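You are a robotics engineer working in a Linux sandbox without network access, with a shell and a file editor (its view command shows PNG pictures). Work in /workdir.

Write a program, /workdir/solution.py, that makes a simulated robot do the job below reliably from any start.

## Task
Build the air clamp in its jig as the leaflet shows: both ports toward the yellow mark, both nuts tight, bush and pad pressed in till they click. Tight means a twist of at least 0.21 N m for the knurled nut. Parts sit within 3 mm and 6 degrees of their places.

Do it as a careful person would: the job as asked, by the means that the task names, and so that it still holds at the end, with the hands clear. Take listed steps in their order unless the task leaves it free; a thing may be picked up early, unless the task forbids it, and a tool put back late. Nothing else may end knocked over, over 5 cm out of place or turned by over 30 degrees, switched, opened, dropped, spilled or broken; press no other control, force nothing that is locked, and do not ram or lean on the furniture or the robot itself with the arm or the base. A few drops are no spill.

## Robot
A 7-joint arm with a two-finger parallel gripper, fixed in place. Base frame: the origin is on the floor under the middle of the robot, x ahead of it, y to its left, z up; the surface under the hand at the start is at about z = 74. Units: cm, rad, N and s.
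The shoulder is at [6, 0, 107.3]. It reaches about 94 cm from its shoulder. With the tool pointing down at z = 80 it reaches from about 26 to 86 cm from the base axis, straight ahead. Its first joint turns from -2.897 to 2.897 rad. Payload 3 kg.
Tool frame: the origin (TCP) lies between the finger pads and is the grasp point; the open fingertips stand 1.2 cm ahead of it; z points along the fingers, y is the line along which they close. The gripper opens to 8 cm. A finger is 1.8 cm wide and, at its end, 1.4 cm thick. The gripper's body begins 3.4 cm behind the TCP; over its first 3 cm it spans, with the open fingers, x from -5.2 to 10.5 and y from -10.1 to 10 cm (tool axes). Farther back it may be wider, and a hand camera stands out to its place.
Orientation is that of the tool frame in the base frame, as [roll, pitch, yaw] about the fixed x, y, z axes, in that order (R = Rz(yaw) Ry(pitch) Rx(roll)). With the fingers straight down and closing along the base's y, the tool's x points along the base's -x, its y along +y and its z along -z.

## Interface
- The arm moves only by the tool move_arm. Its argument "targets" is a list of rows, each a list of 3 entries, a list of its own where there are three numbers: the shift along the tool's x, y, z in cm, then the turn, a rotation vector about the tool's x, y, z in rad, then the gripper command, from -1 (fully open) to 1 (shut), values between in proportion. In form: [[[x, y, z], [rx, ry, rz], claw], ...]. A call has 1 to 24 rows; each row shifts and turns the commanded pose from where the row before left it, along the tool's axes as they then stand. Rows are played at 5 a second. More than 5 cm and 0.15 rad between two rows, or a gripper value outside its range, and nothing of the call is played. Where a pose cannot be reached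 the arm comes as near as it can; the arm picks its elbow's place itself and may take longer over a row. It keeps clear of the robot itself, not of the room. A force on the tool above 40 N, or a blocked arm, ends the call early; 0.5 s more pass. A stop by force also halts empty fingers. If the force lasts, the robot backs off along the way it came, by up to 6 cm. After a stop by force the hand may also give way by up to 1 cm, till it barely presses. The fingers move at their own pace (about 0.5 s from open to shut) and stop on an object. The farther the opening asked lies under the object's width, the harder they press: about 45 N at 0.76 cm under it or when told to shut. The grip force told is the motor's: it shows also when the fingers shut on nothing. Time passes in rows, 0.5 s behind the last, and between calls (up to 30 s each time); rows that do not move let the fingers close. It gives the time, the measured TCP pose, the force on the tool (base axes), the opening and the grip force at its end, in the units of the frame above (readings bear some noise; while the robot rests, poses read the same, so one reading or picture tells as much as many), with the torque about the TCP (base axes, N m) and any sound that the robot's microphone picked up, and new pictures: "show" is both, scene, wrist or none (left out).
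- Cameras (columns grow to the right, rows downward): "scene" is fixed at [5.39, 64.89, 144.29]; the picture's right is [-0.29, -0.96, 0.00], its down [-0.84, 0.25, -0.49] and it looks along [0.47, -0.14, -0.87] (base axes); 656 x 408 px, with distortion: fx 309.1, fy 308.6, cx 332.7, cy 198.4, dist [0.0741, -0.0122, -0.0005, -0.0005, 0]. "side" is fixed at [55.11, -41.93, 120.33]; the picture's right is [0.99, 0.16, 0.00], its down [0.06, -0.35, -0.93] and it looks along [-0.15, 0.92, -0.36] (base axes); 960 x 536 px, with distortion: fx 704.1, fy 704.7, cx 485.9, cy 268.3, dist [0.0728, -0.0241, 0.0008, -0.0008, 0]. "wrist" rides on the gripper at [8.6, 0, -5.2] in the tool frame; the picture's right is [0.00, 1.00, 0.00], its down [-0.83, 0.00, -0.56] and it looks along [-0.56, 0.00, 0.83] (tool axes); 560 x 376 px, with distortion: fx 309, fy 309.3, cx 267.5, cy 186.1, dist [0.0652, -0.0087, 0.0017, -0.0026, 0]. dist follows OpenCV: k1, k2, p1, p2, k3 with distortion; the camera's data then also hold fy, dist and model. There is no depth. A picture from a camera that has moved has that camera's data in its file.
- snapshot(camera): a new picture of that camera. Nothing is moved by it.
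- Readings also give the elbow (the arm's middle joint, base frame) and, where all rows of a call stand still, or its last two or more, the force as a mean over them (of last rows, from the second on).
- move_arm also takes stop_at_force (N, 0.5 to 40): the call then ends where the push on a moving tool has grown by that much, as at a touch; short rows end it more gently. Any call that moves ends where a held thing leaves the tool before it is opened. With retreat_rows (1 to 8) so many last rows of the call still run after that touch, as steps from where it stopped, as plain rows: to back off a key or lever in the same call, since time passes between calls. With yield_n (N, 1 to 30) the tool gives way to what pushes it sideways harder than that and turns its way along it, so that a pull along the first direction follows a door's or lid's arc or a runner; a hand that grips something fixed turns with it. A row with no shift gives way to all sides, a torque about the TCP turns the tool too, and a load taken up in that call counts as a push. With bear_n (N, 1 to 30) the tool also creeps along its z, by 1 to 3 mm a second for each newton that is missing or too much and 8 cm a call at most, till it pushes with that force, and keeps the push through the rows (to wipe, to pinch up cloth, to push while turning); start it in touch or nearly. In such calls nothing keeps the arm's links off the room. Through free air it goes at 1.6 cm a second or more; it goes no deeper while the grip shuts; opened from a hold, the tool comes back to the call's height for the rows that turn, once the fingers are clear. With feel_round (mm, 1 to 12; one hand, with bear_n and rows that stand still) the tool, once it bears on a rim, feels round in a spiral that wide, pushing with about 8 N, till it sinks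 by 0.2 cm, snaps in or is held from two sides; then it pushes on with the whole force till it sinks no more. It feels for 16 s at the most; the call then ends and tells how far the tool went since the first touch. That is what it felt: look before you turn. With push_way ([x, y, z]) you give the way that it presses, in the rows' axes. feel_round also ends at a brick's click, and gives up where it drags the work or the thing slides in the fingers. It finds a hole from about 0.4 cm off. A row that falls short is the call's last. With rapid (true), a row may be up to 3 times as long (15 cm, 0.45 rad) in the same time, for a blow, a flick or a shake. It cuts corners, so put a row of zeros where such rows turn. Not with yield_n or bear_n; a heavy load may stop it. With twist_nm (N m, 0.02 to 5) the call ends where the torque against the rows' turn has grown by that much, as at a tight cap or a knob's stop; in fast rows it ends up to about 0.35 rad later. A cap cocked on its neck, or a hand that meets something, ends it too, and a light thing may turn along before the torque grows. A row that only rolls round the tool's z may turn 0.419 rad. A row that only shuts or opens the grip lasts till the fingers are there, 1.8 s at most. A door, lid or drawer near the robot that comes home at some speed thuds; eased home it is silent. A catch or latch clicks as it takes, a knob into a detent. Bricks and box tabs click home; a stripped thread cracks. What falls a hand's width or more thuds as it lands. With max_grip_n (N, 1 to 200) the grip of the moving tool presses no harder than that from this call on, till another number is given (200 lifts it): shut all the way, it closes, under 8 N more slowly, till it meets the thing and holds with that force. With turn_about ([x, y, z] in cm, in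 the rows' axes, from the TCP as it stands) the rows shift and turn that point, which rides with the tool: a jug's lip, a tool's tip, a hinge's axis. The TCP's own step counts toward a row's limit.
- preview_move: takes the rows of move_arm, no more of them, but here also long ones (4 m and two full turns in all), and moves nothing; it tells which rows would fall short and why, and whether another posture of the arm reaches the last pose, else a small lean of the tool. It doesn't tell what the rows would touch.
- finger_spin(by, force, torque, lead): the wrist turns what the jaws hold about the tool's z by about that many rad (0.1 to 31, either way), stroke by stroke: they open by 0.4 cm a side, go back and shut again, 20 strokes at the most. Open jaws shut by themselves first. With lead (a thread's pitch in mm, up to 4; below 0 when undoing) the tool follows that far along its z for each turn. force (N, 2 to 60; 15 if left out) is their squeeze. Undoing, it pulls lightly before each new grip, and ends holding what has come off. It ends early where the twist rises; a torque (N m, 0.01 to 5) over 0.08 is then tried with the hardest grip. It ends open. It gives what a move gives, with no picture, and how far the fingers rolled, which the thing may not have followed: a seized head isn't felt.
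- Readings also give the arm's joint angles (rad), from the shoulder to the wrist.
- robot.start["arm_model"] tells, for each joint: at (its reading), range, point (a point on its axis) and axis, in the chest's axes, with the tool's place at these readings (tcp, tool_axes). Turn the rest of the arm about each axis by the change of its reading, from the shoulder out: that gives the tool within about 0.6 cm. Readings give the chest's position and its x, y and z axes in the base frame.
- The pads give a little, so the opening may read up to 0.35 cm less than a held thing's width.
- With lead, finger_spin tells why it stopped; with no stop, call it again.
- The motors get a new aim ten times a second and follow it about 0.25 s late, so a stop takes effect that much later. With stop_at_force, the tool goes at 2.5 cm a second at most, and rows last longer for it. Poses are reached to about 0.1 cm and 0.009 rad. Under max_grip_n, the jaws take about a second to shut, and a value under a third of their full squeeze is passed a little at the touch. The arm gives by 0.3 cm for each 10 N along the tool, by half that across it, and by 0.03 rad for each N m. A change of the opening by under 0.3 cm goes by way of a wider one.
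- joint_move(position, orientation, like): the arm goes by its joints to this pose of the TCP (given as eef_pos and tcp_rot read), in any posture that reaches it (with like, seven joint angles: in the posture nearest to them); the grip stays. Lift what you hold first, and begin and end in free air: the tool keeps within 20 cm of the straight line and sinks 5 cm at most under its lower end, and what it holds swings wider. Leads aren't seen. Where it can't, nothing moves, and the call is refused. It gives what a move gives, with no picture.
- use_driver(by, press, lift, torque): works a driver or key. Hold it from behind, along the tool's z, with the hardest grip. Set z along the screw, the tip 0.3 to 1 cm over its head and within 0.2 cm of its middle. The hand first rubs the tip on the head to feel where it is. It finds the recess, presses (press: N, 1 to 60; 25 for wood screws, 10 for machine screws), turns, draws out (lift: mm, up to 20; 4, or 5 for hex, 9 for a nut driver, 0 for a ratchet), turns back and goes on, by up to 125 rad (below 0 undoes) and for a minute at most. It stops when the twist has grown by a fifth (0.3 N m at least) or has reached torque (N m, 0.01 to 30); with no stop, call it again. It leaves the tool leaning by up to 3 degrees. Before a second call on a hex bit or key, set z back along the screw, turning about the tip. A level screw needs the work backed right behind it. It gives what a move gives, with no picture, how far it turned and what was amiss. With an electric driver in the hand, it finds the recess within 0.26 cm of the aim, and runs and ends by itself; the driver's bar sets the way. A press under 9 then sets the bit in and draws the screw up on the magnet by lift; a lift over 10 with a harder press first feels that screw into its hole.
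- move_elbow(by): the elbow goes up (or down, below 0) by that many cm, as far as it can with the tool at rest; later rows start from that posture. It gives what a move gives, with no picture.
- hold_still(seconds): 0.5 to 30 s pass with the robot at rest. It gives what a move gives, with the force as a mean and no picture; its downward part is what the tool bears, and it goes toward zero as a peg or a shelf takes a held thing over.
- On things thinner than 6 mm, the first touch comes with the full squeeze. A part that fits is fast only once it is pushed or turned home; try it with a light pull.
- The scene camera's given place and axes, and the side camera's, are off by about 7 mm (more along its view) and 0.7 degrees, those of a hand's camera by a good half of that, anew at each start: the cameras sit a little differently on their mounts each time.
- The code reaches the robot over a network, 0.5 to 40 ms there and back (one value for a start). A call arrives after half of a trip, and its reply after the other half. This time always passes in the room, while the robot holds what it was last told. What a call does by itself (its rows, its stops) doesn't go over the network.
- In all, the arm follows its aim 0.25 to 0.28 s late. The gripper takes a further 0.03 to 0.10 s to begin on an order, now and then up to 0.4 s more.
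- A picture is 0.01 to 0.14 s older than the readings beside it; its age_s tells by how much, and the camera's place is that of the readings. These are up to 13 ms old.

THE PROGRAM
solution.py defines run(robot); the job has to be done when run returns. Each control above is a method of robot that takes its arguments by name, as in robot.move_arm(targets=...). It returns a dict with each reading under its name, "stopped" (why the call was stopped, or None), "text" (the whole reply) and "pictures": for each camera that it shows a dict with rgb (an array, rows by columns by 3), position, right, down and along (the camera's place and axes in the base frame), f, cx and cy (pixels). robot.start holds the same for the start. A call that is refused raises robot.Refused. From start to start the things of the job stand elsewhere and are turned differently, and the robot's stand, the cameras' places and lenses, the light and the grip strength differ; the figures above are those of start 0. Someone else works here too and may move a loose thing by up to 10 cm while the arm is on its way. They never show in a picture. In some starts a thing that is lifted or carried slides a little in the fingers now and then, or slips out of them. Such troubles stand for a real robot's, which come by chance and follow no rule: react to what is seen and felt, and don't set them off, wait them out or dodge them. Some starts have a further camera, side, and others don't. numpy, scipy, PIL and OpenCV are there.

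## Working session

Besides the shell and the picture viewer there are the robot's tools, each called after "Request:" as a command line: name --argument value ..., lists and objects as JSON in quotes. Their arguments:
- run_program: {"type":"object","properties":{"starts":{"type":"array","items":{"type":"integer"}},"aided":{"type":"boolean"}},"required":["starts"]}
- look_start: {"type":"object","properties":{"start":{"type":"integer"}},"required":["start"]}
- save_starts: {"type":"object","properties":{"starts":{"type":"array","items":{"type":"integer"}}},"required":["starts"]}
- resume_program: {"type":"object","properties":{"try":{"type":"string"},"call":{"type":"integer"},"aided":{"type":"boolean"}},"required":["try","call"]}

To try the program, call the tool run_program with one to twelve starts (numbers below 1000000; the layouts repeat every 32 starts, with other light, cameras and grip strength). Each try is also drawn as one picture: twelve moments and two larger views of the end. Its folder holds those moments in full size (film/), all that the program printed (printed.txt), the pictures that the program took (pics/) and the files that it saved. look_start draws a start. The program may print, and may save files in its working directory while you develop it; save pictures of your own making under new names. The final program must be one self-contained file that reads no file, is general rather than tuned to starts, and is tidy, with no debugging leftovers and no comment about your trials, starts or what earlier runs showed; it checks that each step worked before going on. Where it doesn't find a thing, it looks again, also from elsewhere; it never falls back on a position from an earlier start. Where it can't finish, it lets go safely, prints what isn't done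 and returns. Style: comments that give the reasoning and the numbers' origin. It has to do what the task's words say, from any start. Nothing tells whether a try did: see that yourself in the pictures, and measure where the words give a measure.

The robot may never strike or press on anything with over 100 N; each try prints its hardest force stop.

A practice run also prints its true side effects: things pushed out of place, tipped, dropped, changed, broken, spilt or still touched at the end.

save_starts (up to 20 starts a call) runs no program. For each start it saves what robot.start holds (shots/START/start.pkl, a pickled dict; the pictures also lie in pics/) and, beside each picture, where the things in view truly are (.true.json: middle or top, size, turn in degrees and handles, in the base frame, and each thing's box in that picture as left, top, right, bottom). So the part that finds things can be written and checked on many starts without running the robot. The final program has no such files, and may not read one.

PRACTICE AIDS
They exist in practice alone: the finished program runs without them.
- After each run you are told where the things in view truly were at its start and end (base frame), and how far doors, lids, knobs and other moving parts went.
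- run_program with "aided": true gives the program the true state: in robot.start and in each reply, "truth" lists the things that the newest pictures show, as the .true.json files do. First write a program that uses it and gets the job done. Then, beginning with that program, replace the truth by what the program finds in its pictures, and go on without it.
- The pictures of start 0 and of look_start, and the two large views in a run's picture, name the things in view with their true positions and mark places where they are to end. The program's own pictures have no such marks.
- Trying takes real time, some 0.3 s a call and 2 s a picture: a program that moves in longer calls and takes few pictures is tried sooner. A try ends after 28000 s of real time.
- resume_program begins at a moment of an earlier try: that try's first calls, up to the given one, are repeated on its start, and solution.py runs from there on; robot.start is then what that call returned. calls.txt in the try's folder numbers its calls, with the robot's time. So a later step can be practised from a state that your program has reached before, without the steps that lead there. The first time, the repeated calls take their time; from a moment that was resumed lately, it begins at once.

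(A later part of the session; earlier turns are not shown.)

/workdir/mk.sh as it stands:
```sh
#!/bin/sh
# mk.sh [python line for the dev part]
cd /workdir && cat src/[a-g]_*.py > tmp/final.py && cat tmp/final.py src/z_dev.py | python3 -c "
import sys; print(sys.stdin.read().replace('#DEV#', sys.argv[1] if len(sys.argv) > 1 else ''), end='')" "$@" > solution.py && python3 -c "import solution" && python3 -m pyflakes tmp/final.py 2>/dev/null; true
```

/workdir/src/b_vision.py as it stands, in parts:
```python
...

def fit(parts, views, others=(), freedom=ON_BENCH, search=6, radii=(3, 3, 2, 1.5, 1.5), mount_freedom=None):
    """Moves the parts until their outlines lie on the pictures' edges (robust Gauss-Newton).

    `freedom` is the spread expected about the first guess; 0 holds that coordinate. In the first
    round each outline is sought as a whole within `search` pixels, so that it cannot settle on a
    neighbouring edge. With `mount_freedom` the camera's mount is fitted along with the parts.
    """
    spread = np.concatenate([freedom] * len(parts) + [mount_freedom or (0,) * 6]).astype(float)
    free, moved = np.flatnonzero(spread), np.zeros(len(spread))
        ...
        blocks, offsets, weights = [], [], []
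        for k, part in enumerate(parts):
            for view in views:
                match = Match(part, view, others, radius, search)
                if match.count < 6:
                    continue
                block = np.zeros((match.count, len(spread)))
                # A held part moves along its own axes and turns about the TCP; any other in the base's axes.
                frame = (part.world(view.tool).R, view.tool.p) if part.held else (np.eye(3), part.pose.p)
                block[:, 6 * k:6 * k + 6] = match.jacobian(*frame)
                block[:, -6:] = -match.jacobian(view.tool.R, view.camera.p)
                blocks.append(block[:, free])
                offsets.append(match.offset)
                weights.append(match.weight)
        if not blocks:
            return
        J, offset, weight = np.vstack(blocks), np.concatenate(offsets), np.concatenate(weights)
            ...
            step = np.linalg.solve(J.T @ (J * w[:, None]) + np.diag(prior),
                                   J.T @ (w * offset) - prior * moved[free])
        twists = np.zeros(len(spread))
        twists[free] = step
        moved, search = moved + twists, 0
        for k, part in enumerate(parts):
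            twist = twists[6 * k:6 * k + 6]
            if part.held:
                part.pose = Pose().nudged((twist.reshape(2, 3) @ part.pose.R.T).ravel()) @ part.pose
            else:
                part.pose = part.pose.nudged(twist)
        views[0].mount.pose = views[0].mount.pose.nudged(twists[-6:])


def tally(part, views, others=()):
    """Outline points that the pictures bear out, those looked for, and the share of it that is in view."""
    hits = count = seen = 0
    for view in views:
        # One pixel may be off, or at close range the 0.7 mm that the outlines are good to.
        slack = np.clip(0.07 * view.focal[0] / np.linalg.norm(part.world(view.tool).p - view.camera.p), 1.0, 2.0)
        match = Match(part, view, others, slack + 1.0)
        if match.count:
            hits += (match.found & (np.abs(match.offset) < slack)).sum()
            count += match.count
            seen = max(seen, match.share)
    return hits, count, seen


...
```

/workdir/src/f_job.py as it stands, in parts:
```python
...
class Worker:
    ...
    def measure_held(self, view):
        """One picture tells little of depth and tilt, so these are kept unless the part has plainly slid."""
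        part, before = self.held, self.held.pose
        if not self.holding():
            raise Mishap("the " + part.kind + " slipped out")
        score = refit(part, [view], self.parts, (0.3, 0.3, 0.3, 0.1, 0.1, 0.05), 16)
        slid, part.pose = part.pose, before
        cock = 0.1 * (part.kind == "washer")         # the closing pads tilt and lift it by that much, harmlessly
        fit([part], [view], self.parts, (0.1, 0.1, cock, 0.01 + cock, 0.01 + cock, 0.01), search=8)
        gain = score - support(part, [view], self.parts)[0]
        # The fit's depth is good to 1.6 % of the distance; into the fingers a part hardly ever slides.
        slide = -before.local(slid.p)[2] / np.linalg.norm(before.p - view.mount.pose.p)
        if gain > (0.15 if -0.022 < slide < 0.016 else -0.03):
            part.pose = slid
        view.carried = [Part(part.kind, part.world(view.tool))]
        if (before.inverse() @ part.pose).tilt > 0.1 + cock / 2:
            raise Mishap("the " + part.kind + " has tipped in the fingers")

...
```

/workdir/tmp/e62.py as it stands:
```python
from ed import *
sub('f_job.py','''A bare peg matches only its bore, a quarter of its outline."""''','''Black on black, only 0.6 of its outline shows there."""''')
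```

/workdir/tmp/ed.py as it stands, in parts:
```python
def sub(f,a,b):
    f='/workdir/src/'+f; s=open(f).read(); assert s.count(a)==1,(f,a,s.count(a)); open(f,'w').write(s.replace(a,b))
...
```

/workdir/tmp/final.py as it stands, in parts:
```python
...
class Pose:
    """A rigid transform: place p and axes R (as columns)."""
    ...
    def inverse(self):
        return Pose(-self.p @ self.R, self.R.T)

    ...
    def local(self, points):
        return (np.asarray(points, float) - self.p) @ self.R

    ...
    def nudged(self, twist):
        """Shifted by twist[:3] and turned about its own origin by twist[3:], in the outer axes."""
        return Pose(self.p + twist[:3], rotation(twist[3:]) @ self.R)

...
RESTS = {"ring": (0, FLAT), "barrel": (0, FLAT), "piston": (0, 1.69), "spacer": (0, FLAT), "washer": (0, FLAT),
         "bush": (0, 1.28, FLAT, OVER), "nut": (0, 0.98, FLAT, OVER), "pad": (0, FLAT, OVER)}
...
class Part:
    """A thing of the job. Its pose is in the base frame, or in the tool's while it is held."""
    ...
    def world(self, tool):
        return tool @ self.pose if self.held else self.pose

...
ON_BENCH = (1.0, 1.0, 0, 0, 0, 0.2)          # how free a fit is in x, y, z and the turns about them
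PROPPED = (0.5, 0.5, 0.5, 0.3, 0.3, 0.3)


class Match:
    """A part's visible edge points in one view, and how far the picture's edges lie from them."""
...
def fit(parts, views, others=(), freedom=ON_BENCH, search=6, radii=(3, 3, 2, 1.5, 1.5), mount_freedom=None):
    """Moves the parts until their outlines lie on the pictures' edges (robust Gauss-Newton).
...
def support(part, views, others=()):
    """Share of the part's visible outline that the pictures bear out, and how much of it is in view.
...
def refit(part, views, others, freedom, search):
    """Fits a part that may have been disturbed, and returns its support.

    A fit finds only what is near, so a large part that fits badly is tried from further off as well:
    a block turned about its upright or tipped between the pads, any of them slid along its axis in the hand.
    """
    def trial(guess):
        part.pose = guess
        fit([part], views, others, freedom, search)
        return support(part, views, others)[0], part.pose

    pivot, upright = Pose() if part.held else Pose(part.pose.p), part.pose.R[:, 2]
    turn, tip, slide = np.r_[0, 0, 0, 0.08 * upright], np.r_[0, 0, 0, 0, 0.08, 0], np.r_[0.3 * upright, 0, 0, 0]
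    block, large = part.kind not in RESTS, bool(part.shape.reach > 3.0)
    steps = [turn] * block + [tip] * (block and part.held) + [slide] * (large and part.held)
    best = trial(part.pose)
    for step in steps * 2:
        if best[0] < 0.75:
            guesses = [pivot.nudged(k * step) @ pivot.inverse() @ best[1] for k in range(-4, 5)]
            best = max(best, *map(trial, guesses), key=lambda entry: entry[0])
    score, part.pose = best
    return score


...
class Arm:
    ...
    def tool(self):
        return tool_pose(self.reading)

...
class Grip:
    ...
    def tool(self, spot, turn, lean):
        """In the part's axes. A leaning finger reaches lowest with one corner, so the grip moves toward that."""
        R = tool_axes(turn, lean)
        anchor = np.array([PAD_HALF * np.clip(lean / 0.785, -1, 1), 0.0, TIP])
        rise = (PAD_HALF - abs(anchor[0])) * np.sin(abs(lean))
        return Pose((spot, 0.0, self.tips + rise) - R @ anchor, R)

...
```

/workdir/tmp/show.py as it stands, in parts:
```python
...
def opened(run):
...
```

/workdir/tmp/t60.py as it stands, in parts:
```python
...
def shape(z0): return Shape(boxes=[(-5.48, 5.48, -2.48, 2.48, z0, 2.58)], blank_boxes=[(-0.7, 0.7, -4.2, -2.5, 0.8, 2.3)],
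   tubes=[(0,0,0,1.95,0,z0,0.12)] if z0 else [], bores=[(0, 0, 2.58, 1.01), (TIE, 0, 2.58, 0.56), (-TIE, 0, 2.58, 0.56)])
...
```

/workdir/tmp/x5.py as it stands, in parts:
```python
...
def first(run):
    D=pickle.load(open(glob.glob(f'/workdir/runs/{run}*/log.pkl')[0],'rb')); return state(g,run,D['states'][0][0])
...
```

```bash
cd /workdir; ls runs/041_start141 | head -20; ls -la runs/041_start141/log.pkl; cat tmp/show.py; cat tmp/t66.py
```

```text
calls.txt
film
film.png
log.pkl
log.txt
pics
printed.txt
solution.py
-rw-r--r-- 1 agent agent 83790667 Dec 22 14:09 runs/041_start141/log.pkl
"""show.py RUNDIR zoom v1 v2 ... : overlays of the fits made in these views"""
from common import *
g=load('a','b','c'); globals().update(g)
def opened(run):
    D=pickle.load(open(glob.glob(f'/workdir/runs/{run}*/log.pkl')[0],'rb'))
    mount=Mount.__new__(Mount); mount.pose=Pose(*D['mount'])
    def mk(k,h,p,R):
        q=Part(k,Pose(p,R)); q.held=h; return q
    def get(n):
        e=D['views'][n]; parts=[mk(*x) for x in e['parts']]; fits={}
        for x in e['fits']: fits[x[0],x[1]]=mk(*x)
        fits=list(fits.values())
        held=[f for f in fits if f.held] or [p for p in parts if p.held]
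        v=View(e['reading'],mount,held[0] if held else None); v.n=n
        others=[p for p in parts if not any(f.kind==p.kind and f.held==p.held and np.linalg.norm(f.pose.p-p.pose.p)<2 for f in fits)]+fits
        return v,fits,others
    return D,get
if __name__=='__main__':
    D,get=opened(sys.argv[1]); ims=[]; size=int(sys.argv[2])
    for n in sys.argv[3:]:
        full=n.endswith('f'); n=int(n.rstrip('f')); v,fits,others=get(n)
        if full or not fits: im=overlay(g,v,others,others,zoom=size/376,box=(0,0,560,376))
        else:
            px=np.vstack([Match(f,v,others,2).pixels if Match(f,v,others,2).count else np.array([[280,188]]) for f in fits[:1]])
            c=(px.min(0)+px.max(0))/2; r=min(187,max(30,(px.max(0)-px.min(0)).max()/2+22)); c=np.clip(c,r,(560-r,376-r))
            im=overlay(g,v,fits,others,zoom=size/(2*r),box=tuple(np.r_[c-r,c+r].astype(int)))
        cv2.putText(im,str(n),(4,18),0,0.6,(255,255,0),2); ims.append(im)
    montage(ims,max(1,1700//max(i.shape[1] for i in ims)),'/workdir/tmp/o.png')
"""replays measure_held on all recorded carries"""
from show import *
import os, collections
if len(sys.argv)>1:
    SHAPES['barrel']=Shape(tubes=[(0, 0, 2.06, 2.33, 0, 8.0, 0.05)]); SHAPES['spacer']=Shape(tubes=[(0, 0, 0.61, 1.2, 0, 2.0, 0.04)], spacing=0.2)
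S=collections.defaultdict(list)
for run in sorted(glob.glob('/workdir/runs/039*')):
    D,get=opened(os.path.basename(run)); part=None
    for n,e in enumerate(D['views']):
        h=[x for x in e['parts'] if x[1]]
        if not h or not any(x[1] for x in e['fits']) or (len(sys.argv)>1 and h[0][0] not in ('barrel','spacer')):
            if not h: part=None
            continue
        if part is None:
            k,_,p,R=h[0]; part=Part(k,Pose(p,R)); part.held=True; cnt=0
        cnt+=1
        if cnt>3: continue
        view,fits,others=get(n); others=[o for o in others if not o.held and np.linalg.norm(o.pose.p-view.tool.p)<16]
        before=part.pose
        score = refit(part, [view], others, (0.3, 0.3, 0.3, 0.1, 0.1, 0.05), 16)
        slid, part.pose = part.pose, before
        fit([part], [view], others, (0.1, 0.1, 0, 0.01, 0.01, 0.01), search=8)
        gain = score - support(part, [view], others)[0]
        slide = -before.local(slid.p)[2] / np.linalg.norm(before.p - view.mount.pose.p); ad=gain > (0.15 if -0.022 < slide < 0.016 else -0.03)
        if ad:
            part.pose=slid; print(os.path.basename(run),n,part.kind,'adopt: move',before.local(slid.p),'tilt %.2f sup %.2f gain %.2f'%((before.inverse()@slid).tilt,score,gain))
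        else: S[part.kind].append((score-gain,gain))
for k,v in sorted(S.items()):
    v=np.array(v); print(k,len(v),'sup mean %.2f min %.2f gain mean %.3f p90 %.2f max %.2f'%(v[:,0].mean(),v[:,0].min(),v[:,1].mean(),np.percentile(v[:,1],90),v[:,1].max()))
```

```bash
cd /workdir; sed -n 440,520p runs/041_start141/log.txt | grep -v "^ *#" | sed 's/aim\[.*//; s/  */ /g' | cut -c1-170 | head -40
```

```text
> lower 73.68 4.00 
< lower held (-20.59 -4.01 74.52 | yaw -72.3 tilt -2.0 -1.7) True
> let_go 0.50 
> search 
 find [] -> []
> make_room front block 0.25 
< make_room 
> pick front block 
 fit v70/1 front block (-20.75 -4.05 74.00 | yaw -71.1 tilt 0.0 0.0) d[-0.14 0.09 0. ] sup 0.35/1.00 
 fit v70/1 front block (-21.13 -4.20 74.00 | yaw -90.3 tilt 0.0 0.0) d[-0.41 0.12 0. ] sup 0.24/1.00 
 fit v70/1 front block (-21.12 -4.19 74.00 | yaw -82.6 tilt 0.0 0.0) d[-0.38 0.13 0. ] sup 0.29/1.00 
 fit v70/1 front block (-21.13 -4.21 74.00 | yaw -80.4 tilt 0.0 0.0) d[-0.39 0.13 0. ] sup 0.26/1.00 
 fit v70/1 front block (-21.12 -4.19 74.00 | yaw -73.5 tilt 0.0 0.0) d[-0.37 0.15 0. ] sup 0.34/1.00 
 fit v70/1 front block (-20.78 -4.04 74.00 | yaw -70.8 tilt 0.0 0.0) d[-0.01 0.03 0. ] sup 0.34/1.00 
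 fit v70/1 front block (-21.13 -4.18 74.00 | yaw -65.7 tilt 0.0 0.0) d[-0.35 0.18 0. ] sup 0.98/1.00 
 fit v70/1 front block (-21.13 -4.18 74.00 | yaw -65.7 tilt 0.0 0.0) d[-0.34 0.2 0. ] sup 0.98/1.00 
 fit v70/1 front block (-20.65 -3.92 74.00 | yaw -58.7 tilt 0.0 0.0) d[0.19 0.05 0. ] sup 0.28/1.00 
 fit v70/1 front block (-21.14 -4.20 74.00 | yaw -51.9 tilt 0.0 0.0) d[-0.36 0.21 0. ] sup 0.27/1.00 
 fit v71/2 front block (-21.13 -4.18 74.00 | yaw -65.7 tilt 0.0 0.0) d[-0.01 0. 0. ] sup 0.82/0.67 
 fit v72/1 front block (-21.18 -4.08 76.98 | yaw -65.7 tilt 0.6 0.1) d[ 0.01 0.04 -0.04] sup 0.89/0.61 hand [2.75 0.03 2.51]
 fit v72/1 front block (-21.18 -4.05 76.95 | yaw -65.7 tilt -0.1 0.1) d[-0.01 0.02 -0.02] sup 0.81/0.61 hand [2.73 0.01 2.53]
< pick held (-21.18 -4.05 76.95 | yaw -65.7 tilt -0.1 0.1) 
> line_up 94.01 rear block 
 fit v73/1 front block (-0.15 -0.16 93.80 | yaw -0.1 tilt 2.0 -1.2) d[-0.08 -0.02 0.11] sup 0.81/0.61 hand [ 2.64 -0.01 2.64]
 fit v73/1 front block (-0.02 -0.20 93.91 | yaw -0.2 tilt 0.0 0.2) d[0.05 0.03 0.02] sup 0.63/0.60 hand [2.78 0.04 2.56]
 fit v73/1 rear block (-0.02 0.00 75.01 | yaw -0.5 tilt 0.0 0.0) d[0. 0. 0.] sup 0.00/0.00 
< line_up held (-0.15 -0.16 93.80 | yaw -0.1 tilt 2.0 -1.2) 
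> line_up 91.31 rear block 
 fit v74/1 front block (-0.03 0.16 91.44 | yaw -0.2 tilt 0.0 -0.1) d[-0. -0.01 0. ] sup 0.86/0.61 hand [ 2.64 -0.01 2.64]
 fit v74/1 front block (-0.03 0.16 91.44 | yaw -0.2 tilt 0.0 0.0) d[-0. -0. 0.] sup 0.86/0.61 hand [ 2.64 -0.01 2.64]
 fit v74/2 rear block (-0.02 0.00 75.01 | yaw -0.5 tilt 0.0 0.0) d[0. 0. 0.] sup 0.00/0.00 
< line_up held (-0.05 0.05 91.46 | yaw -0.2 tilt 0.0 0.0) 
> line_up 87.91 rear block 
 fit v75/1 front block (0.07 0.17 88.16 | yaw -0.3 tilt 0.2 0.5) d[0.02 0.01 0. ] sup 0.92/0.56 hand [2.66 0. 2.64]
 fit v75/1 front block (0.06 0.19 88.16 | yaw -0.2 tilt 0.1 0.1) d[0.01 0. 0. ] sup 0.88/0.57 hand [ 2.64 -0.01 2.65]
 fit v75/3 rear block (-0.02 0.00 75.01 | yaw -0.5 tilt 0.0 0.0) d[0. 0. 0.] sup 0.00/0.00 
< line_up held (-0.02 -0.09 88.07 | yaw -0.2 tilt 0.1 0.1) 
> lower 84.01 6.00 
< lower held (0.03 0.06 84.48 | yaw -0.2 tilt -0.0 -0.2) True
> let_go 0.30 
```

```bash
cd /workdir/tmp; python3 show.py 041_start141 376 63f 64f 65f 66f 72f 73f
```

```text
(no output)
```

View /workdir/tmp/o.png

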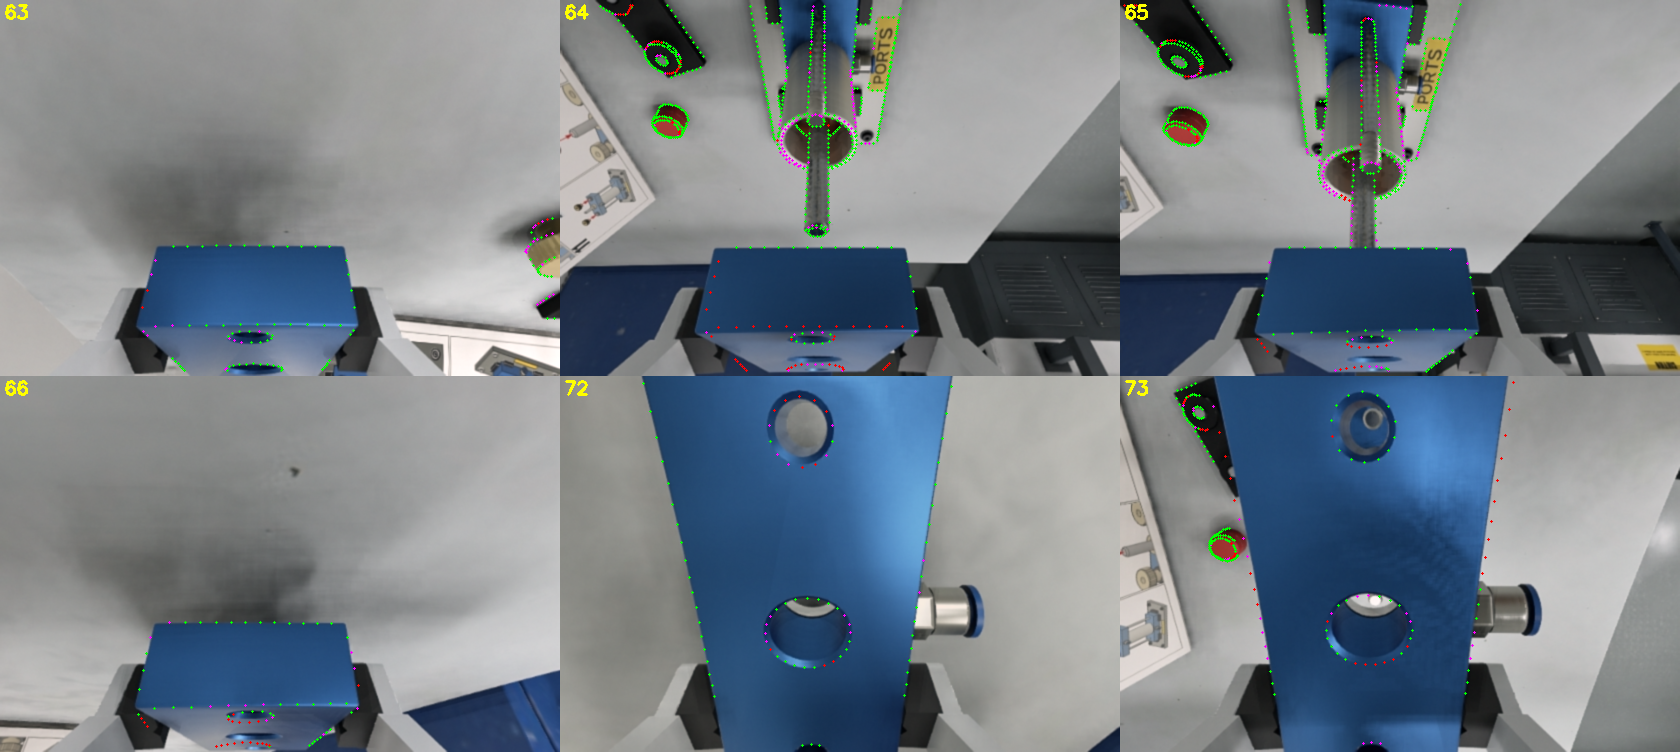

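```bash
cd /workdir/tmp; ls ../runs/*/log.pkl | wc -l; ls ../runs/*/log.pkl | cut -d/ -f3 | tr '\n' ' '; cat > t80.py <<'E'
"""replays measure_held for the front block: free, or square to the pads"""
from show import *
import os, collections
def refit2(part, views, others, freedom, search):
    def trial(guess):
        part.pose = guess
        fit([part], views, others, freedom, search)
        return support(part, views, others)[0], part.pose
    pivot, upright = Pose(), part.pose.R[:, 2]
    turn, tip, slide = np.r_[0, 0, 0, 0.08 * upright], np.r_[0, 0, 0, 0, 0.08, 0], np.r_[0.3 * upright, 0, 0, 0]
    steps = [tip, slide]
    best = trial(part.pose)
    for step in steps * 2:
        if best[0] < 0.75:
            guesses = [pivot.nudged(k * step) @ pivot.inverse() @ best[1] for k in range(-4, 5)]
            best = max(best, *map(trial, guesses), key=lambda entry: entry[0])
    score, part.pose = best
    return score
for run in sorted(glob.glob('/workdir/runs/%s*/log.pkl'%sys.argv[1])):
    name=run.split('/')[3]
    D,get=opened(name)
    for mode in (0,1):
      part=None; out=[]
      for n,e in enumerate(D['views']):
        h=[x for x in e['parts'] if x[1]]
        if not h or not any(x[1] for x in e['fits']) or h[0][0]!='front block':
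            if not h: part=None
            continue
        if part is None:
            k,_,p,R=h[0]; part=Part(k,Pose(p,R)); part.held=True; first=part.pose; out.append('|| x%.1f'%p[0])
        view,fits,others=get(n); others=[o for o in others if not o.held]
        before=part.pose
        if mode: score = refit2(part, [view], others, (0.3, 0.05, 0.3, 0.01, 0.1, 0.01), 16)
        else: score = refit(part, [view], others, (0.3, 0.3, 0.3, 0.1, 0.1, 0.05), 16)
        slid, part.pose = part.pose, before
        fit([part], [view], others, (0.1, 0.1, 0, 0.01, 0.01, 0.01), search=8)
        gain = score - support(part, [view], others)[0]
        slide = -before.local(slid.p)[2] / np.linalg.norm(before.p - view.mount.pose.p); ad=gain > (0.15 if -0.022 < slide < 0.016 else -0.03)
        if ad: part.pose=slid
        d=first.inverse()@part.pose; r=np.degrees(Rotation.from_matrix(d.R).as_rotvec())
        out.append('%d%s %.2f/%.2f [%.2f %.2f %.2f|%.1f %.1f %.1f]'%(n,'*'*int(ad),score-gain,score,*d.p,*r))
      print(name[-3:],mode,' '.join(out))
E
python3 t80.py 041
```

```text
109
003_start0 004_start0 005_start0 006_start0 007_start32 007_start33 007_start34 007_start35 007_start36 007_start37 007_start38 007_start39 007_start40 007_start41 007_start42 007_start43 008_start32 008_start35 009_start32 009_start35 010_start32 010_start35 011_start32 011_start35 013_start32 014_start44 014_start46 016_start48 017_start49 017_start50 018_start53 020_start54 020_start56 021_start57 021_start58 021_start59 021_start60 021_start61 021_start62 021_start63 023_start48 023_start49 023_start52 023_start58 024_start41 024_start49 024_start52 024_start58 025_start35 025_start41 026_start65 027_start65 028_start44 028_start48 028_start58 029_start34 029_start44 029_start65 030_start34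 030_start36 030_start40 030_start44 030_start45 030_start50 030_start56 030_start60 032_start40 032_start44 032_start49 032_start65 033_start34 033_start44 033_start49 034_start80 035_start75 035_start80 035_start82 039_start116 039_start117 039_start118 039_start119 039_start120 039_start121 039_start122 039_start123 040_start124 040_start125 040_start126 040_start127 040_start128 040_start129 040_start130 040_start131 040_start132 040_start133 040_start134 040_start135 041_start136 041_start137 041_start138 041_start139 041_start140 041_start141 041_start142 041_start143 041_start144 041_start145 041_start146 041_start147 136 0 || x2.8 64 0.82/0.85 [0.06 -0.01 -0.01|0.0 -0.1 0.0] 65 0.85/0.84 [0.05 -0.00 0.01|0.0 0.1 -0.0] 66 0.80/0.83 [0.05 -0.01 0.01|0.0 0.1 -0.0] 67 0.93/0.95 [-0.02 0.00 0.01|-0.0 0.1 0.1]
136 1 || x2.8 64 0.82/0.84 [0.06 -0.01 -0.01|0.0 -0.1 0.0] 65 0.85/0.83 [0.05 -0.00 0.01|0.0 0.1 -0.0] 66 0.80/0.79 [0.05 -0.01 0.01|0.0 0.1 -0.0] 67 0.93/0.96 [-0.02 0.00 0.01|-0.0 0.1 0.1]
137 0 || x3.1 59 0.84/0.83 [0.00 0.01 -0.00|-0.0 -0.0 -0.1] 60 0.90/0.90 [0.02 0.01 -0.00|-0.1 -0.0 -0.0] || x2.8 63 0.84/0.80 [0.01 0.01 0.02|0.0 -0.4 0.0] 64 0.86/0.86 [0.00 0.00 0.02|0.1 -0.3 -0.0] 65 0.82/0.80 [0.00 0.00 0.02|0.1 -0.3 0.0] 66 0.91/0.93 [0.04 0.01 0.02|0.1 -0.3 -0.1]
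137 1 || x3.1 59 0.84/0.84 [0.00 0.01 -0.00|-0.0 -0.0 -0.1] 60 0.90/0.88 [0.02 0.01 -0.00|-0.1 -0.0 -0.0] || x2.8 63 0.84/0.84 [0.01 0.01 0.02|0.0 -0.4 0.0] 64 0.86/0.87 [0.00 0.00 0.02|0.1 -0.3 -0.0] 65 0.82/0.87 [0.00 0.00 0.02|0.1 -0.3 0.0] 66 0.91/0.93 [0.04 0.01 0.02|0.1 -0.3 -0.1]
138 0 || x2.7 58 0.86/0.84 [0.02 -0.07 0.01|-0.0 -0.1 0.3] 59 0.85/0.86 [0.03 -0.07 0.01|-0.0 -0.1 0.3] 60 0.86/0.84 [0.03 -0.07 0.01|-0.0 -0.1 0.3] 61 0.94/0.89 [0.06 -0.07 0.00|0.0 -0.1 0.3]
138 1 || x2.7 58 0.86/0.82 [0.02 -0.07 0.01|-0.0 -0.1 0.3] 59 0.85/0.85 [0.03 -0.07 0.01|-0.0 -0.1 0.3] 60 0.86/0.86 [0.03 -0.07 0.01|-0.0 -0.1 0.3] 61 0.94/0.94 [0.06 -0.07 0.00|0.0 -0.1 0.3]
139 0 || x2.8 57 0.81/0.86 [0.00 0.04 0.00|0.0 -0.0 -0.1] 58* 0.21/0.71 [-0.14 -0.07 -0.29|-3.6 3.6 -0.5] 59 0.74/0.74 [-0.14 -0.07 -0.29|-3.7 3.5 -0.5] 60 0.80/0.79 [-0.14 -0.07 -0.28|-3.6 3.5 -0.4]
139 1 || x2.8 57 0.81/0.81 [0.00 0.04 0.00|0.0 -0.0 -0.1] 58* 0.21/0.75 [-0.25 0.05 -0.33|0.1 5.2 0.0] 59 0.78/0.78 [-0.25 0.05 -0.33|0.1 5.2 0.0] 60 0.94/0.94 [-0.19 0.05 -0.34|0.1 5.2 0.1]
140 0 || x-2.4 65* 0.75/0.98 [0.03 -0.01 0.06|0.1 0.1 -0.2] 66 0.92/0.92 [0.03 -0.01 0.06|-0.0 0.1 -0.2] 67 0.92/0.94 [0.02 -0.01 0.06|-0.0 0.1 -0.2] 68 0.94/0.92 [0.02 -0.01 0.06|-0.1 0.1 -0.2]
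140 1 || x-2.4 65* 0.75/0.98 [0.03 -0.02 0.06|0.0 0.1 -0.1] 66 0.92/0.92 [0.02 -0.02 0.06|-0.1 0.1 -0.1] 67 0.92/0.92 [0.02 -0.02 0.06|-0.1 0.1 -0.1] 68 0.94/0.94 [0.02 -0.03 0.06|-0.1 0.1 -0.0]
141 0 || x-2.4 63 0.92/1.00 [-0.05 -0.07 0.01|0.0 0.1 -0.2] 64* 0.37/0.75 [0.21 0.53 0.11|2.7 -0.8 -6.6] 65 0.74/0.75 [0.21 0.53 0.11|2.7 -0.8 -6.5] 66 0.66/0.73 [0.24 0.50 0.13|2.7 -0.3 -6.4] || x2.7 72 0.81/0.89 [-0.02 -0.02 0.02|0.0 -0.3 -0.0] 73* 0.63/0.81 [-0.08 -0.00 -0.10|1.4 2.0 -0.2] 74 0.86/0.86 [-0.08 -0.00 -0.10|1.4 2.0 -0.2] 75 0.88/0.92 [-0.08 -0.00 -0.10|1.4 2.1 -0.3]
141 1 || x-2.4 63 0.92/0.97 [-0.05 -0.07 0.01|0.0 0.1 -0.2] 64* 0.37/0.94 [0.23 -0.07 -0.29|0.0 -4.7 -0.1] 65 0.93/0.93 [0.22 -0.07 -0.29|0.0 -4.7 -0.1] 66 0.98/0.98 [0.21 -0.07 -0.25|0.0 -4.0 -0.0] || x2.7 72 0.81/0.90 [-0.02 -0.02 0.02|0.0 -0.3 -0.0] 73* 0.63/0.85 [-0.08 -0.04 -0.09|0.0 1.9 -0.2] 74 0.88/0.86 [-0.08 -0.04 -0.10|0.0 1.9 -0.2] 75 0.92/0.93 [-0.04 -0.04 -0.10|0.0 2.0 -0.3]
142 0 || x2.7 59 0.94/0.94 [0.01 0.00 0.00|-0.0 -0.1 -0.2] 60 0.89/0.86 [-0.04 0.01 0.00|0.0 -0.0 -0.2] 61 0.87/0.87 [-0.04 0.01 0.00|0.0 -0.0 -0.1] 62 0.94/0.94 [0.00 0.01 -0.00|0.0 0.0 -0.2]
142 1 || x2.7 59 0.94/0.95 [0.01 0.00 0.00|-0.0 -0.1 -0.2] 60 0.89/0.88 [-0.04 0.01 0.00|0.0 -0.0 -0.2] 61 0.87/0.88 [-0.04 0.01 0.00|0.0 -0.0 -0.1] 62 0.94/0.94 [0.00 0.01 -0.00|0.0 0.0 -0.2]
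143 0 || x2.8 54 0.93/0.94 [-0.01 -0.04 0.00|0.0 -0.0 0.1] 55 0.88/0.88 [-0.05 -0.04 0.00|0.0 -0.1 0.1] 56 0.88/0.90 [-0.05 -0.04 0.00|0.1 -0.0 0.1] 57 1.00/0.99 [-0.01 -0.03 -0.00|0.1 0.0 0.1]
143 1 || x2.8 54 0.93/0.94 [-0.01 -0.04 0.00|0.0 -0.0 0.1] 55 0.88/0.87 [-0.05 -0.04 0.00|0.0 -0.1 0.1] 56 0.88/0.88 [-0.05 -0.04 0.00|0.1 -0.0 0.1] 57 1.00/0.97 [-0.01 -0.03 -0.00|0.1 0.0 0.1]
144 0 || x2.7 53* 0.41/0.82 [0.11 -0.08 -0.26|-1.9 -3.4 0.3] 54 0.95/0.89 [0.15 -0.07 -0.30|-1.9 -4.0 0.0] 55 0.89/0.88 [0.16 -0.07 -0.30|-1.9 -4.2 -0.1] 56 0.89/0.84 [0.15 -0.07 -0.30|-1.9 -4.2 -0.1]
144 1 || x2.7 53* 0.41/0.93 [0.17 -0.01 -0.30|0.0 -4.2 -0.0] 54 0.89/0.92 [0.18 -0.01 -0.31|0.0 -4.3 -0.0] 55 0.89/0.89 [0.18 -0.01 -0.30|0.0 -4.2 -0.0] 56 0.97/0.97 [0.14 -0.01 -0.31|0.0 -4.2 -0.0]
145 0 || x2.8 54 0.88/0.87 [-0.06 -0.00 0.00|0.0 -0.1 -0.1] 55* 0.25/0.85 [-0.31 0.02 -0.36|0.5 5.9 -0.1] 56 0.92/0.92 [-0.32 0.02 -0.36|0.5 5.9 -0.2] || x2.8 62 0.80/0.86 [-0.05 -0.01 0.02|0.0 -0.3 0.1] 63 0.81/0.86 [-0.06 -0.02 0.01|0.0 -0.2 0.1] 64 0.85/0.87 [-0.05 -0.02 0.01|0.0 -0.3 0.2] 65 0.96/0.96 [0.03 -0.02 0.02|0.0 -0.3 0.2]
145 1 || x2.8 54 0.88/0.89 [-0.06 -0.00 0.00|0.0 -0.1 -0.1] 55* 0.25/0.82 [-0.32 0.01 -0.36|0.1 5.9 -0.1] 56 0.94/0.94 [-0.32 0.00 -0.36|0.0 5.9 -0.1] || x2.8 62 0.80/0.86 [-0.05 -0.01 0.02|0.0 -0.3 0.1] 63 0.81/0.86 [-0.06 -0.02 0.01|0.0 -0.2 0.1] 64 0.85/0.87 [-0.05 -0.02 0.01|0.0 -0.3 0.2] 65 0.96/0.97 [0.03 -0.02 0.02|0.0 -0.3 0.2]
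146 0 || x2.7 53 0.83/0.84 [-0.02 0.04 0.01|0.0 0.2 -0.0] 54 0.84/0.77 [0.03 0.04 0.01|0.0 0.2 -0.0] 55 0.78/0.82 [0.07 0.04 0.01|0.0 0.1 0.0] 56 0.93/0.94 [-0.02 0.04 0.01|0.0 0.1 0.0]
146 1 || x2.7 53 0.83/0.94 [-0.02 0.04 0.01|0.0 0.2 -0.0] 54 0.84/0.78 [0.03 0.04 0.01|0.0 0.2 -0.0] 55 0.78/0.77 [0.07 0.04 0.01|0.0 0.1 0.0] 56 0.93/0.94 [-0.02 0.04 0.01|0.0 0.1 0.0]
147 0 || x2.7 57 0.82/0.85 [0.06 -0.00 0.01|0.1 0.1 0.2] 58 0.82/0.86 [0.07 0.00 0.01|0.1 0.1 0.2] 59 0.81/0.83 [0.07 0.00 0.01|0.1 0.1 0.2] 60 0.93/0.92 [0.00 0.00 0.01|0.1 0.1 0.2]
147 1 || x2.7 57 0.82/0.84 [0.06 -0.00 0.01|0.1 0.1 0.2] 58 0.82/0.84 [0.07 0.00 0.01|0.1 0.1 0.2] 59 0.81/0.83 [0.07 0.00 0.01|0.1 0.1 0.2] 60 0.93/0.92 [0.00 0.00 0.01|0.1 0.1 0.2]
```

```bash
cd /workdir/tmp; cat common.py | head -40; cat ed.py; cat > t81.py <<'E'
"""replays measure_held for all parts: free, or square to the pads"""
from show import *
import os, collections, inspect
src=open('/workdir/src/b_vision.py').read()
a=src.index('def fit(parts'); b=src.index('def tally(')
code=src[a:b].replace('def fit(','def fit2(').replace("(part.world(view.tool).R, view.tool.p) if part.held","(view.tool.R @ grip_axes(part), view.tool.p) if part.held").replace("@ part.pose.R.T","@ grip_axes(part).T")
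def grip_axes(part):
    z=part.pose.R[:,2]; x=np.cross((0,1,0),z); x/=np.linalg.norm(x); return np.c_[x,np.cross(z,x),z]
exec(code)
def refit2(part, views, others, freedom, search):
    def trial(guess):
        part.pose = guess
        fit2([part], views, others, freedom, search)
        return support(part, views, others)[0], part.pose
    pivot, upright = Pose(), part.pose.R[:, 2]
    turn, tip, slide = np.r_[0, 0, 0, 0.08 * upright], np.r_[0, 0, 0, 0, 0.08, 0], np.r_[0.3 * upright, 0, 0, 0]
    block, large = part.kind not in RESTS, bool(part.shape.reach > 3.0)
    steps = [turn] * (part.kind=='rear block') + [tip] * (block) + [slide] * (large)
    best = trial(part.pose)
    for step in steps * 2:
        if best[0] < 0.75:
            guesses = [pivot.nudged(k * step) @ pivot.inverse() @ best[1] for k in range(-4, 5)]
            best = max(best, *map(trial, guesses), key=lambda entry: entry[0])
    score, part.pose = best
    return score
S=[collections.defaultdict(list),collections.defaultdict(list)]
for run in sorted(sum([glob.glob('/workdir/runs/%s*/log.pkl'%a) for a in sys.argv[1:]],[])):
    name=run.split('/')[3]
    D,get=opened(name); R=[[],[]]
    for mode in (0,1):
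      part=None
      for n,e in enumerate(D['views']):
        h=[x for x in e['parts'] if x[1]]
        if not h or not any(x[1] for x in e['fits']) or h[0][0]=='front block':
            if not h: part=None
            continue
        if part is None:
            k,_,p,Rm=h[0]; part=Part(k,Pose(p,Rm)); part.held=True; first=part.pose; G=grip_axes(part); out=[k]; R[mode].append(out)
        if len(out)>4: continue
        view,fits,others=get(n); others=[o for o in others if not o.held and np.linalg.norm(o.pose.p-view.tool.p)<20]
        before=part.pose; cock=0.1*(k=='washer')
        if mode: score = refit2(part, [view], others, (0.3, 0.1, 0.3, 0.01+cock, 0.1, 0.05), 16)
        else: score = refit(part, [view], others, (0.3, 0.3, 0.3, 0.1, 0.1, 0.05), 16)
        slid, part.pose = part.pose, before
        fit([part], [view], others, (0.1, 0.1, cock, 0.01+cock, 0.01+cock, 0.01), search=8)
        gain = score - support(part, [view], others)[0]
        slide = -before.local(slid.p)[2] / np.linalg.norm(before.p - view.mount.pose.p); ad=gain > (0.15 if -0.022 < slide < 0.016 else -0.03)
        if ad: part.pose=slid
        d=(part.pose.p-first.p)@G; r=np.degrees(Rotation.from_matrix(part.pose.R@first.R.T).as_rotvec())@G
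        out.append('%d%s %.2f/%.2f'%(n,'*'*int(ad),score-gain,score)+(' [%.2f %.2f %.2f|%.1f %.1f %.1f]'%(*d,*r) if ad else ''))
        S[mode][k].append((score-gain,score))
    for a,b in zip(*R):
        if '*' in ' '.join(a+b): print(name[-3:],0,' '.join(a)); print(name[-3:],1,' '.join(b))
for k in S[0]: print(k,len(S[0][k]),np.mean(S[0][k],0).round(3),np.mean(S[1][k],0).round(3))
E
(python3 t81.py 041 > t81a.txt 2>&1 &) ; timeout 550 python3 t81.py 040 > t81b.txt 2>&1; sleep 5; cat t81a.txt t81b.txt
```

```text
import sys, pickle, glob, json, time
sys.path.insert(0,'/workdir/tmp')
import numpy as np, cv2
np.set_printoptions(precision=2, suppress=True, linewidth=200)
def load(*mods):
    g={}
    src=''.join(open(f).read() for m in mods for f in sorted(glob.glob(f'/workdir/src/{m}_*.py')))
    open('/workdir/tmp/_cat.py','w').write(src)
    exec(compile(src,'/workdir/tmp/_cat.py','exec'),g)
    return g
def montage(ims, cols, path, scale=1.0):
    ims=[cv2.resize(i,None,fx=scale,fy=scale,interpolation=cv2.INTER_AREA if scale<1 else cv2.INTER_CUBIC) if scale!=1 else i for i in ims]
    h=max(i.shape[0] for i in ims); w=max(i.shape[1] for i in ims)
    rows=(len(ims)+cols-1)//cols
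    out=np.zeros((rows*h,cols*w,3),np.uint8)
    for k,i in enumerate(ims):
        out[k//cols*h:k//cols*h+i.shape[0],k%cols*w:k%cols*w+i.shape[1]]=i
    cv2.imwrite(path,out[...,::-1])
from truth import truth
NAMES={'rear end block':'rear block','front end block':'front block','buffer ring':'ring','cylinder barrel':'barrel','piston rod':'piston','stroke spacer':'spacer','flat washer':'washer','rod bush':'bush','pressure pad':'pad','knurled nut':'nut'}
def true_parts(i):
    out=[]
    for t in truth(i%32):
        k=NAMES.get(t['name'])
        if not k: continue
        c=np.array(t['centre'],float); yaw=np.radians(t['yaw'])
        if 'block' in k: c[:2]-=0.85*np.array([np.cos(yaw-np.pi/2),np.sin(yaw-np.pi/2)])
        c[2]=t['foot_top_z'][0]
        out.append((k,c,yaw))
    return out
def overlay(g, view, parts, others=(), zoom=3, box=None, radius=2.0, pad=12):
    im=np.clip(view.image*170,0,255).astype(np.uint8)
    ms=[g['Match'](p,view,others,radius) for p in parts]; ms=[m for m in ms if m.count]
    if box is None:
        if not ms: return np.zeros((10,10,3),np.uint8)
        px=np.vstack([m.pixels for m in ms]); box=(*np.maximum(px.min(0)-pad,0).astype(int),*(px.max(0)+pad).astype(int))
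    x0,y0,x1,y1=box
    im=cv2.resize(im[y0:y1,x0:x1],None,fx=zoom,fy=zoom,interpolation=cv2.INTER_CUBIC)
    for m in ms:
        for p,f,o in zip(m.pixels,m.found,m.offset):
def sub(f,a,b):
    f='/workdir/src/'+f; s=open(f).read(); assert s.count(a)==1,(f,a,s.count(a)); open(f,'w').write(s.replace(a,b))
def between(f,a,b,new):
    f='/workdir/src/'+f; s=open(f).read(); assert s.count(a)==1,(f,a,s.count(a)); i=s.index(a); j=s.index(b,i) if b else len(s); open(f,'w').write(s[:i]+new+s[j:])
138 0 pad 113 0.92/0.92 114* 0.69/0.93 [0.02 -0.01 -0.11|-0.1 0.0 0.0] 115 0.88/0.88
138 1 pad 113 0.92/0.92 114* 0.69/0.93 [0.02 -0.01 -0.11|-0.0 0.1 0.0] 115 0.88/0.90
141 0 bush 79 0.95/0.93 80* 0.27/0.92 [-0.01 -0.04 -0.36|-0.0 0.6 0.0] 81 0.95/0.96
141 1 bush 79 0.95/0.93 80* 0.27/0.92 [-0.02 -0.04 -0.36|-0.1 0.6 0.0] 81 0.96/0.96
147 0 barrel 27 0.76/0.90 28* 0.69/0.89 [-0.10 -0.01 0.07|-0.0 0.2 0.0]
147 1 barrel 27 0.76/0.90 28* 0.69/0.89 [-0.09 -0.02 0.07|-0.0 0.2 0.0]
rear block 37 [0.82 0.83] [0.82 0.83]
ring 79 [0.89 0.88] [0.89 0.88]
barrel 40 [0.89 0.9 ] [0.89 0.9 ]
piston 38 [0.87 0.89] [0.87 0.89]
spacer 38 [0.91 0.9 ] [0.91 0.89]
bush 36 [0.92 0.94] [0.92 0.94]
washer 73 [0.93 0.93] [0.93 0.94]
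nut 76 [0.94 0.95] [0.94 0.95]
pad 37 [0.9  0.91] [0.9  0.91]
125 0 barrel 39 0.97/0.97 40* 0.44/0.80 [-0.01 0.03 -0.97|0.1 1.5 -0.0] 41 0.79/0.78
125 1 barrel 39 0.97/0.97 40* 0.44/0.79 [0.03 0.03 -1.01|-0.0 1.4 0.1] 41 0.76/0.78
127 0 rear block 16 0.71/0.85 17* 0.43/0.83 [1.85 -0.02 -0.13|-0.3 -6.3 -8.6] 18 0.84/0.84 19 0.82/0.82
127 1 rear block 16 0.71/0.86 17* 0.43/0.83 [1.85 -0.01 -0.13|-0.3 -6.3 -8.6] 18 0.83/0.84 19 0.81/0.82
130 0 barrel 70* 0.54/0.72 [0.03 0.03 -0.07|0.7 -0.3 -0.0] 71* 0.39/0.81 [0.03 0.02 -0.73|0.7 -0.4 -0.0]
130 1 barrel 70 0.54/0.67 71* 0.40/0.80 [0.11 -0.05 -0.72|0.1 -1.0 -0.1]
131 0 rear block 15* 0.45/0.82 [0.05 0.22 -1.85|0.8 0.2 0.8] 16 0.81/0.79 17 0.75/0.76
131 1 rear block 15* 0.45/0.80 [0.06 0.20 -1.87|0.7 0.4 0.6] 16 0.77/0.78 17 0.74/0.76
131 0 spacer 40 0.78/0.89 41* 0.66/0.92 [0.00 -0.02 -0.24|0.0 1.1 -0.0] 42 0.92/0.92
131 1 spacer 40 0.78/0.77 41* 0.66/0.90 [0.00 -0.02 -0.24|-0.0 1.2 -0.0] 42 0.92/0.90
rear block 37 [0.8  0.83] [0.8  0.83]
ring 80 [0.89 0.88] [0.89 0.88]
barrel 43 [0.86 0.88] [0.86 0.88]
piston 45 [0.87 0.88] [0.87 0.87]
spacer 36 [0.89 0.9 ] [0.89 0.89]
bush 36 [0.94 0.93] [0.94 0.93]
washer 79 [0.91 0.92] [0.91 0.92]
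nut 81 [0.94 0.94] [0.94 0.94]
pad 37 [0.93 0.93] [0.93 0.93]
```

```bash
cd /workdir/tmp; cat > e63.py <<'E'
from ed import *
sub('b_vision.py','''PROPPED = (0.5, 0.5, 0.5, 0.3, 0.3, 0.3)
''','''PROPPED = (0.5, 0.5, 0.5, 0.3, 0.3, 0.3)
IN_HAND = (0.3, 0.3, 0.3, 0.1, 0.1, 0.05)
SQUARED = (0.3, 0.05, 0.3, 0, 0.1, 0)        # held by two flat sides, which the pads keep square
''')
sub('b_vision.py','''    steps = [turn] * block + [tip]''','''    steps = [turn] * (block and freedom[5] > 0) + [tip]''')
sub('f_job.py','''self.parts, (0.3, 0.3, 0.3, 0.1, 0.1, 0.05), 16)''','''self.parts, SQUARED if part.kind == "front block" else IN_HAND, 16)''')
E
python3 e63.py; sed -i 's/if mode: score = refit2(part, \[view\], others, (0.3, 0.05, 0.3, 0.01, 0.1, 0.01), 16)/if mode: score = refit(part, [view], others, SQUARED, 16)/; s/for mode in (0,1):/for mode in (1,):/' t80.py; (python3 t80.py 040 | grep '\*' > a.txt &); python3 t80.py 041 | grep '\*'; python3 t80.py 039 | grep '\*'; cat a.txt; cd ..; ./mk.sh; awk 'length>118' tmp/final.py
```

```text
139 1 || x2.8 57 0.81/0.82 [0.00 0.04 0.00|0.0 -0.0 -0.1] 58* 0.21/0.77 [-0.26 0.05 -0.33|0.0 5.6 -0.1] 59 0.77/0.78 [-0.25 0.05 -0.32|0.0 5.5 0.0] 60 0.96/0.94 [-0.20 0.05 -0.33|0.0 5.5 0.1]
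140 1 || x-2.4 65* 0.75/0.98 [0.03 -0.02 0.06|-0.0 0.1 -0.0] 66 0.94/0.90 [0.03 -0.03 0.06|-0.1 0.1 0.0] 67 0.92/0.92 [0.03 -0.03 0.06|-0.2 0.1 0.0] 68 0.94/0.94 [0.03 -0.03 0.06|-0.2 0.1 0.1]
141 1 || x-2.4 63 0.92/1.00 [-0.05 -0.07 0.01|0.0 0.1 -0.2] 64* 0.37/0.95 [0.21 -0.07 -0.29|-0.0 -4.7 -0.2] 65 0.92/0.92 [0.21 -0.08 -0.29|0.0 -4.7 -0.2] 66 0.98/0.97 [0.20 -0.07 -0.26|0.0 -4.0 -0.1] || x2.7 72 0.81/0.90 [-0.02 -0.02 0.02|0.0 -0.3 -0.0] 73* 0.63/0.81 [-0.08 -0.05 -0.09|0.0 2.0 -0.0] 74 0.88/0.86 [-0.08 -0.04 -0.09|0.0 2.0 -0.2] 75 0.93/0.95 [-0.04 -0.04 -0.10|-0.0 2.1 -0.3]
144 1 || x2.7 53* 0.41/0.92 [0.17 -0.01 -0.30|-0.0 -4.2 -0.0] 54 0.90/0.92 [0.18 -0.01 -0.31|-0.0 -4.3 0.0] 55 0.88/0.89 [0.18 -0.01 -0.30|0.0 -4.2 -0.0] 56 0.97/0.97 [0.14 -0.01 -0.31|0.0 -4.2 -0.0]
145 1 || x2.8 54 0.88/0.88 [-0.06 -0.00 0.00|0.0 -0.1 -0.1] 55* 0.25/0.82 [-0.31 0.00 -0.36|0.0 5.9 -0.1] 56 0.94/0.96 [-0.32 0.00 -0.36|0.0 5.9 -0.1] || x2.8 62 0.80/0.87 [-0.05 -0.01 0.02|0.0 -0.3 0.1] 63 0.81/0.86 [-0.06 -0.02 0.01|0.0 -0.2 0.1] 64 0.85/0.87 [-0.05 -0.02 0.01|0.0 -0.3 0.2] 65 0.96/0.97 [0.03 -0.02 0.02|0.0 -0.3 0.2]
118 1 || x-3.1 72 0.98/0.98 [0.03 -0.08 -0.01|-0.0 0.1 0.1] 73* 0.84/1.00 [-0.02 -0.08 0.05|-0.0 0.2 0.1] || x2.8 76 0.91/0.90 [0.00 -0.02 -0.00|0.0 0.0 0.2] 77 0.87/0.87 [-0.00 -0.02 -0.01|0.0 0.2 0.2] 78 0.83/0.83 [-0.01 -0.03 -0.02|-0.0 0.3 0.2] 79 0.95/0.92 [0.03 -0.03 -0.02|-0.0 0.4 0.1]
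121 1 || x-2.3 65* 0.83/0.99 [0.03 0.08 0.05|-0.0 -0.2 -0.0] 66 1.00/1.00 [0.01 0.10 0.04|0.1 -0.1 -0.0] 67 0.99/0.99 [0.00 0.10 0.04|0.1 -0.1 0.0] 68 0.99/0.99 [0.00 0.10 0.04|0.2 -0.1 0.0]
122 1 || x2.8 53 0.92/0.94 [0.08 -0.01 -0.00|-0.0 -0.1 -0.1] 54* 0.59/0.89 [0.15 -0.03 -0.19|-0.0 -2.8 -0.1] 55 0.92/0.91 [0.15 -0.03 -0.19|-0.1 -2.8 0.0] 56 0.98/0.99 [0.12 -0.03 -0.19|-0.1 -2.7 0.0]
125 1 || x-2.4 94 0.98/0.99 [-0.03 -0.02 0.00|-0.0 0.1 0.1] 95* 0.37/0.97 [0.35 -0.01 -0.50|-0.0 -7.5 0.1] 96 0.99/0.97 [0.37 -0.00 -0.51|0.1 -7.6 -0.0] || x2.8 102 0.90/0.92 [-0.04 -0.00 0.01|-0.0 -0.1 -0.2] 103 0.87/0.87 [-0.03 0.00 0.01|0.0 -0.1 -0.2] 104 0.84/0.86 [-0.03 0.00 0.00|0.0 -0.1 -0.2] 105 0.99/0.98 [0.02 -0.00 0.00|-0.0 -0.1 -0.2]
130 1 || x2.6 110* 0.63/0.79 [0.04 0.01 -0.14|-0.0 0.1 0.0] 111 0.78/0.75 [0.04 0.01 -0.15|0.0 0.3 0.0] 112 0.78/0.78 [0.04 0.01 -0.15|0.1 0.3 0.1] 113 0.86/0.84 [0.04 0.02 -0.16|0.1 0.5 0.1]
133 1 || x-2.3 57 0.93/0.99 [-0.07 0.01 0.00|0.0 0.1 0.1] 58 0.94/0.98 [-0.06 0.02 0.01|0.1 0.1 0.1] 59 0.94/0.96 [-0.07 0.02 0.01|0.1 0.1 0.1] 60 0.92/0.97 [-0.07 0.02 0.01|0.1 0.1 0.2] 61 0.92/0.96 [-0.07 0.02 0.01|0.1 0.1 0.2] 62 0.92/0.95 [-0.07 0.02 0.01|0.1 0.2 0.2] 63 0.91/0.95 [-0.07 0.02 0.01|0.1 0.2 0.2] 64* 0.39/0.98 [0.12 0.01 -0.18|0.1 -3.1 0.2]
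```

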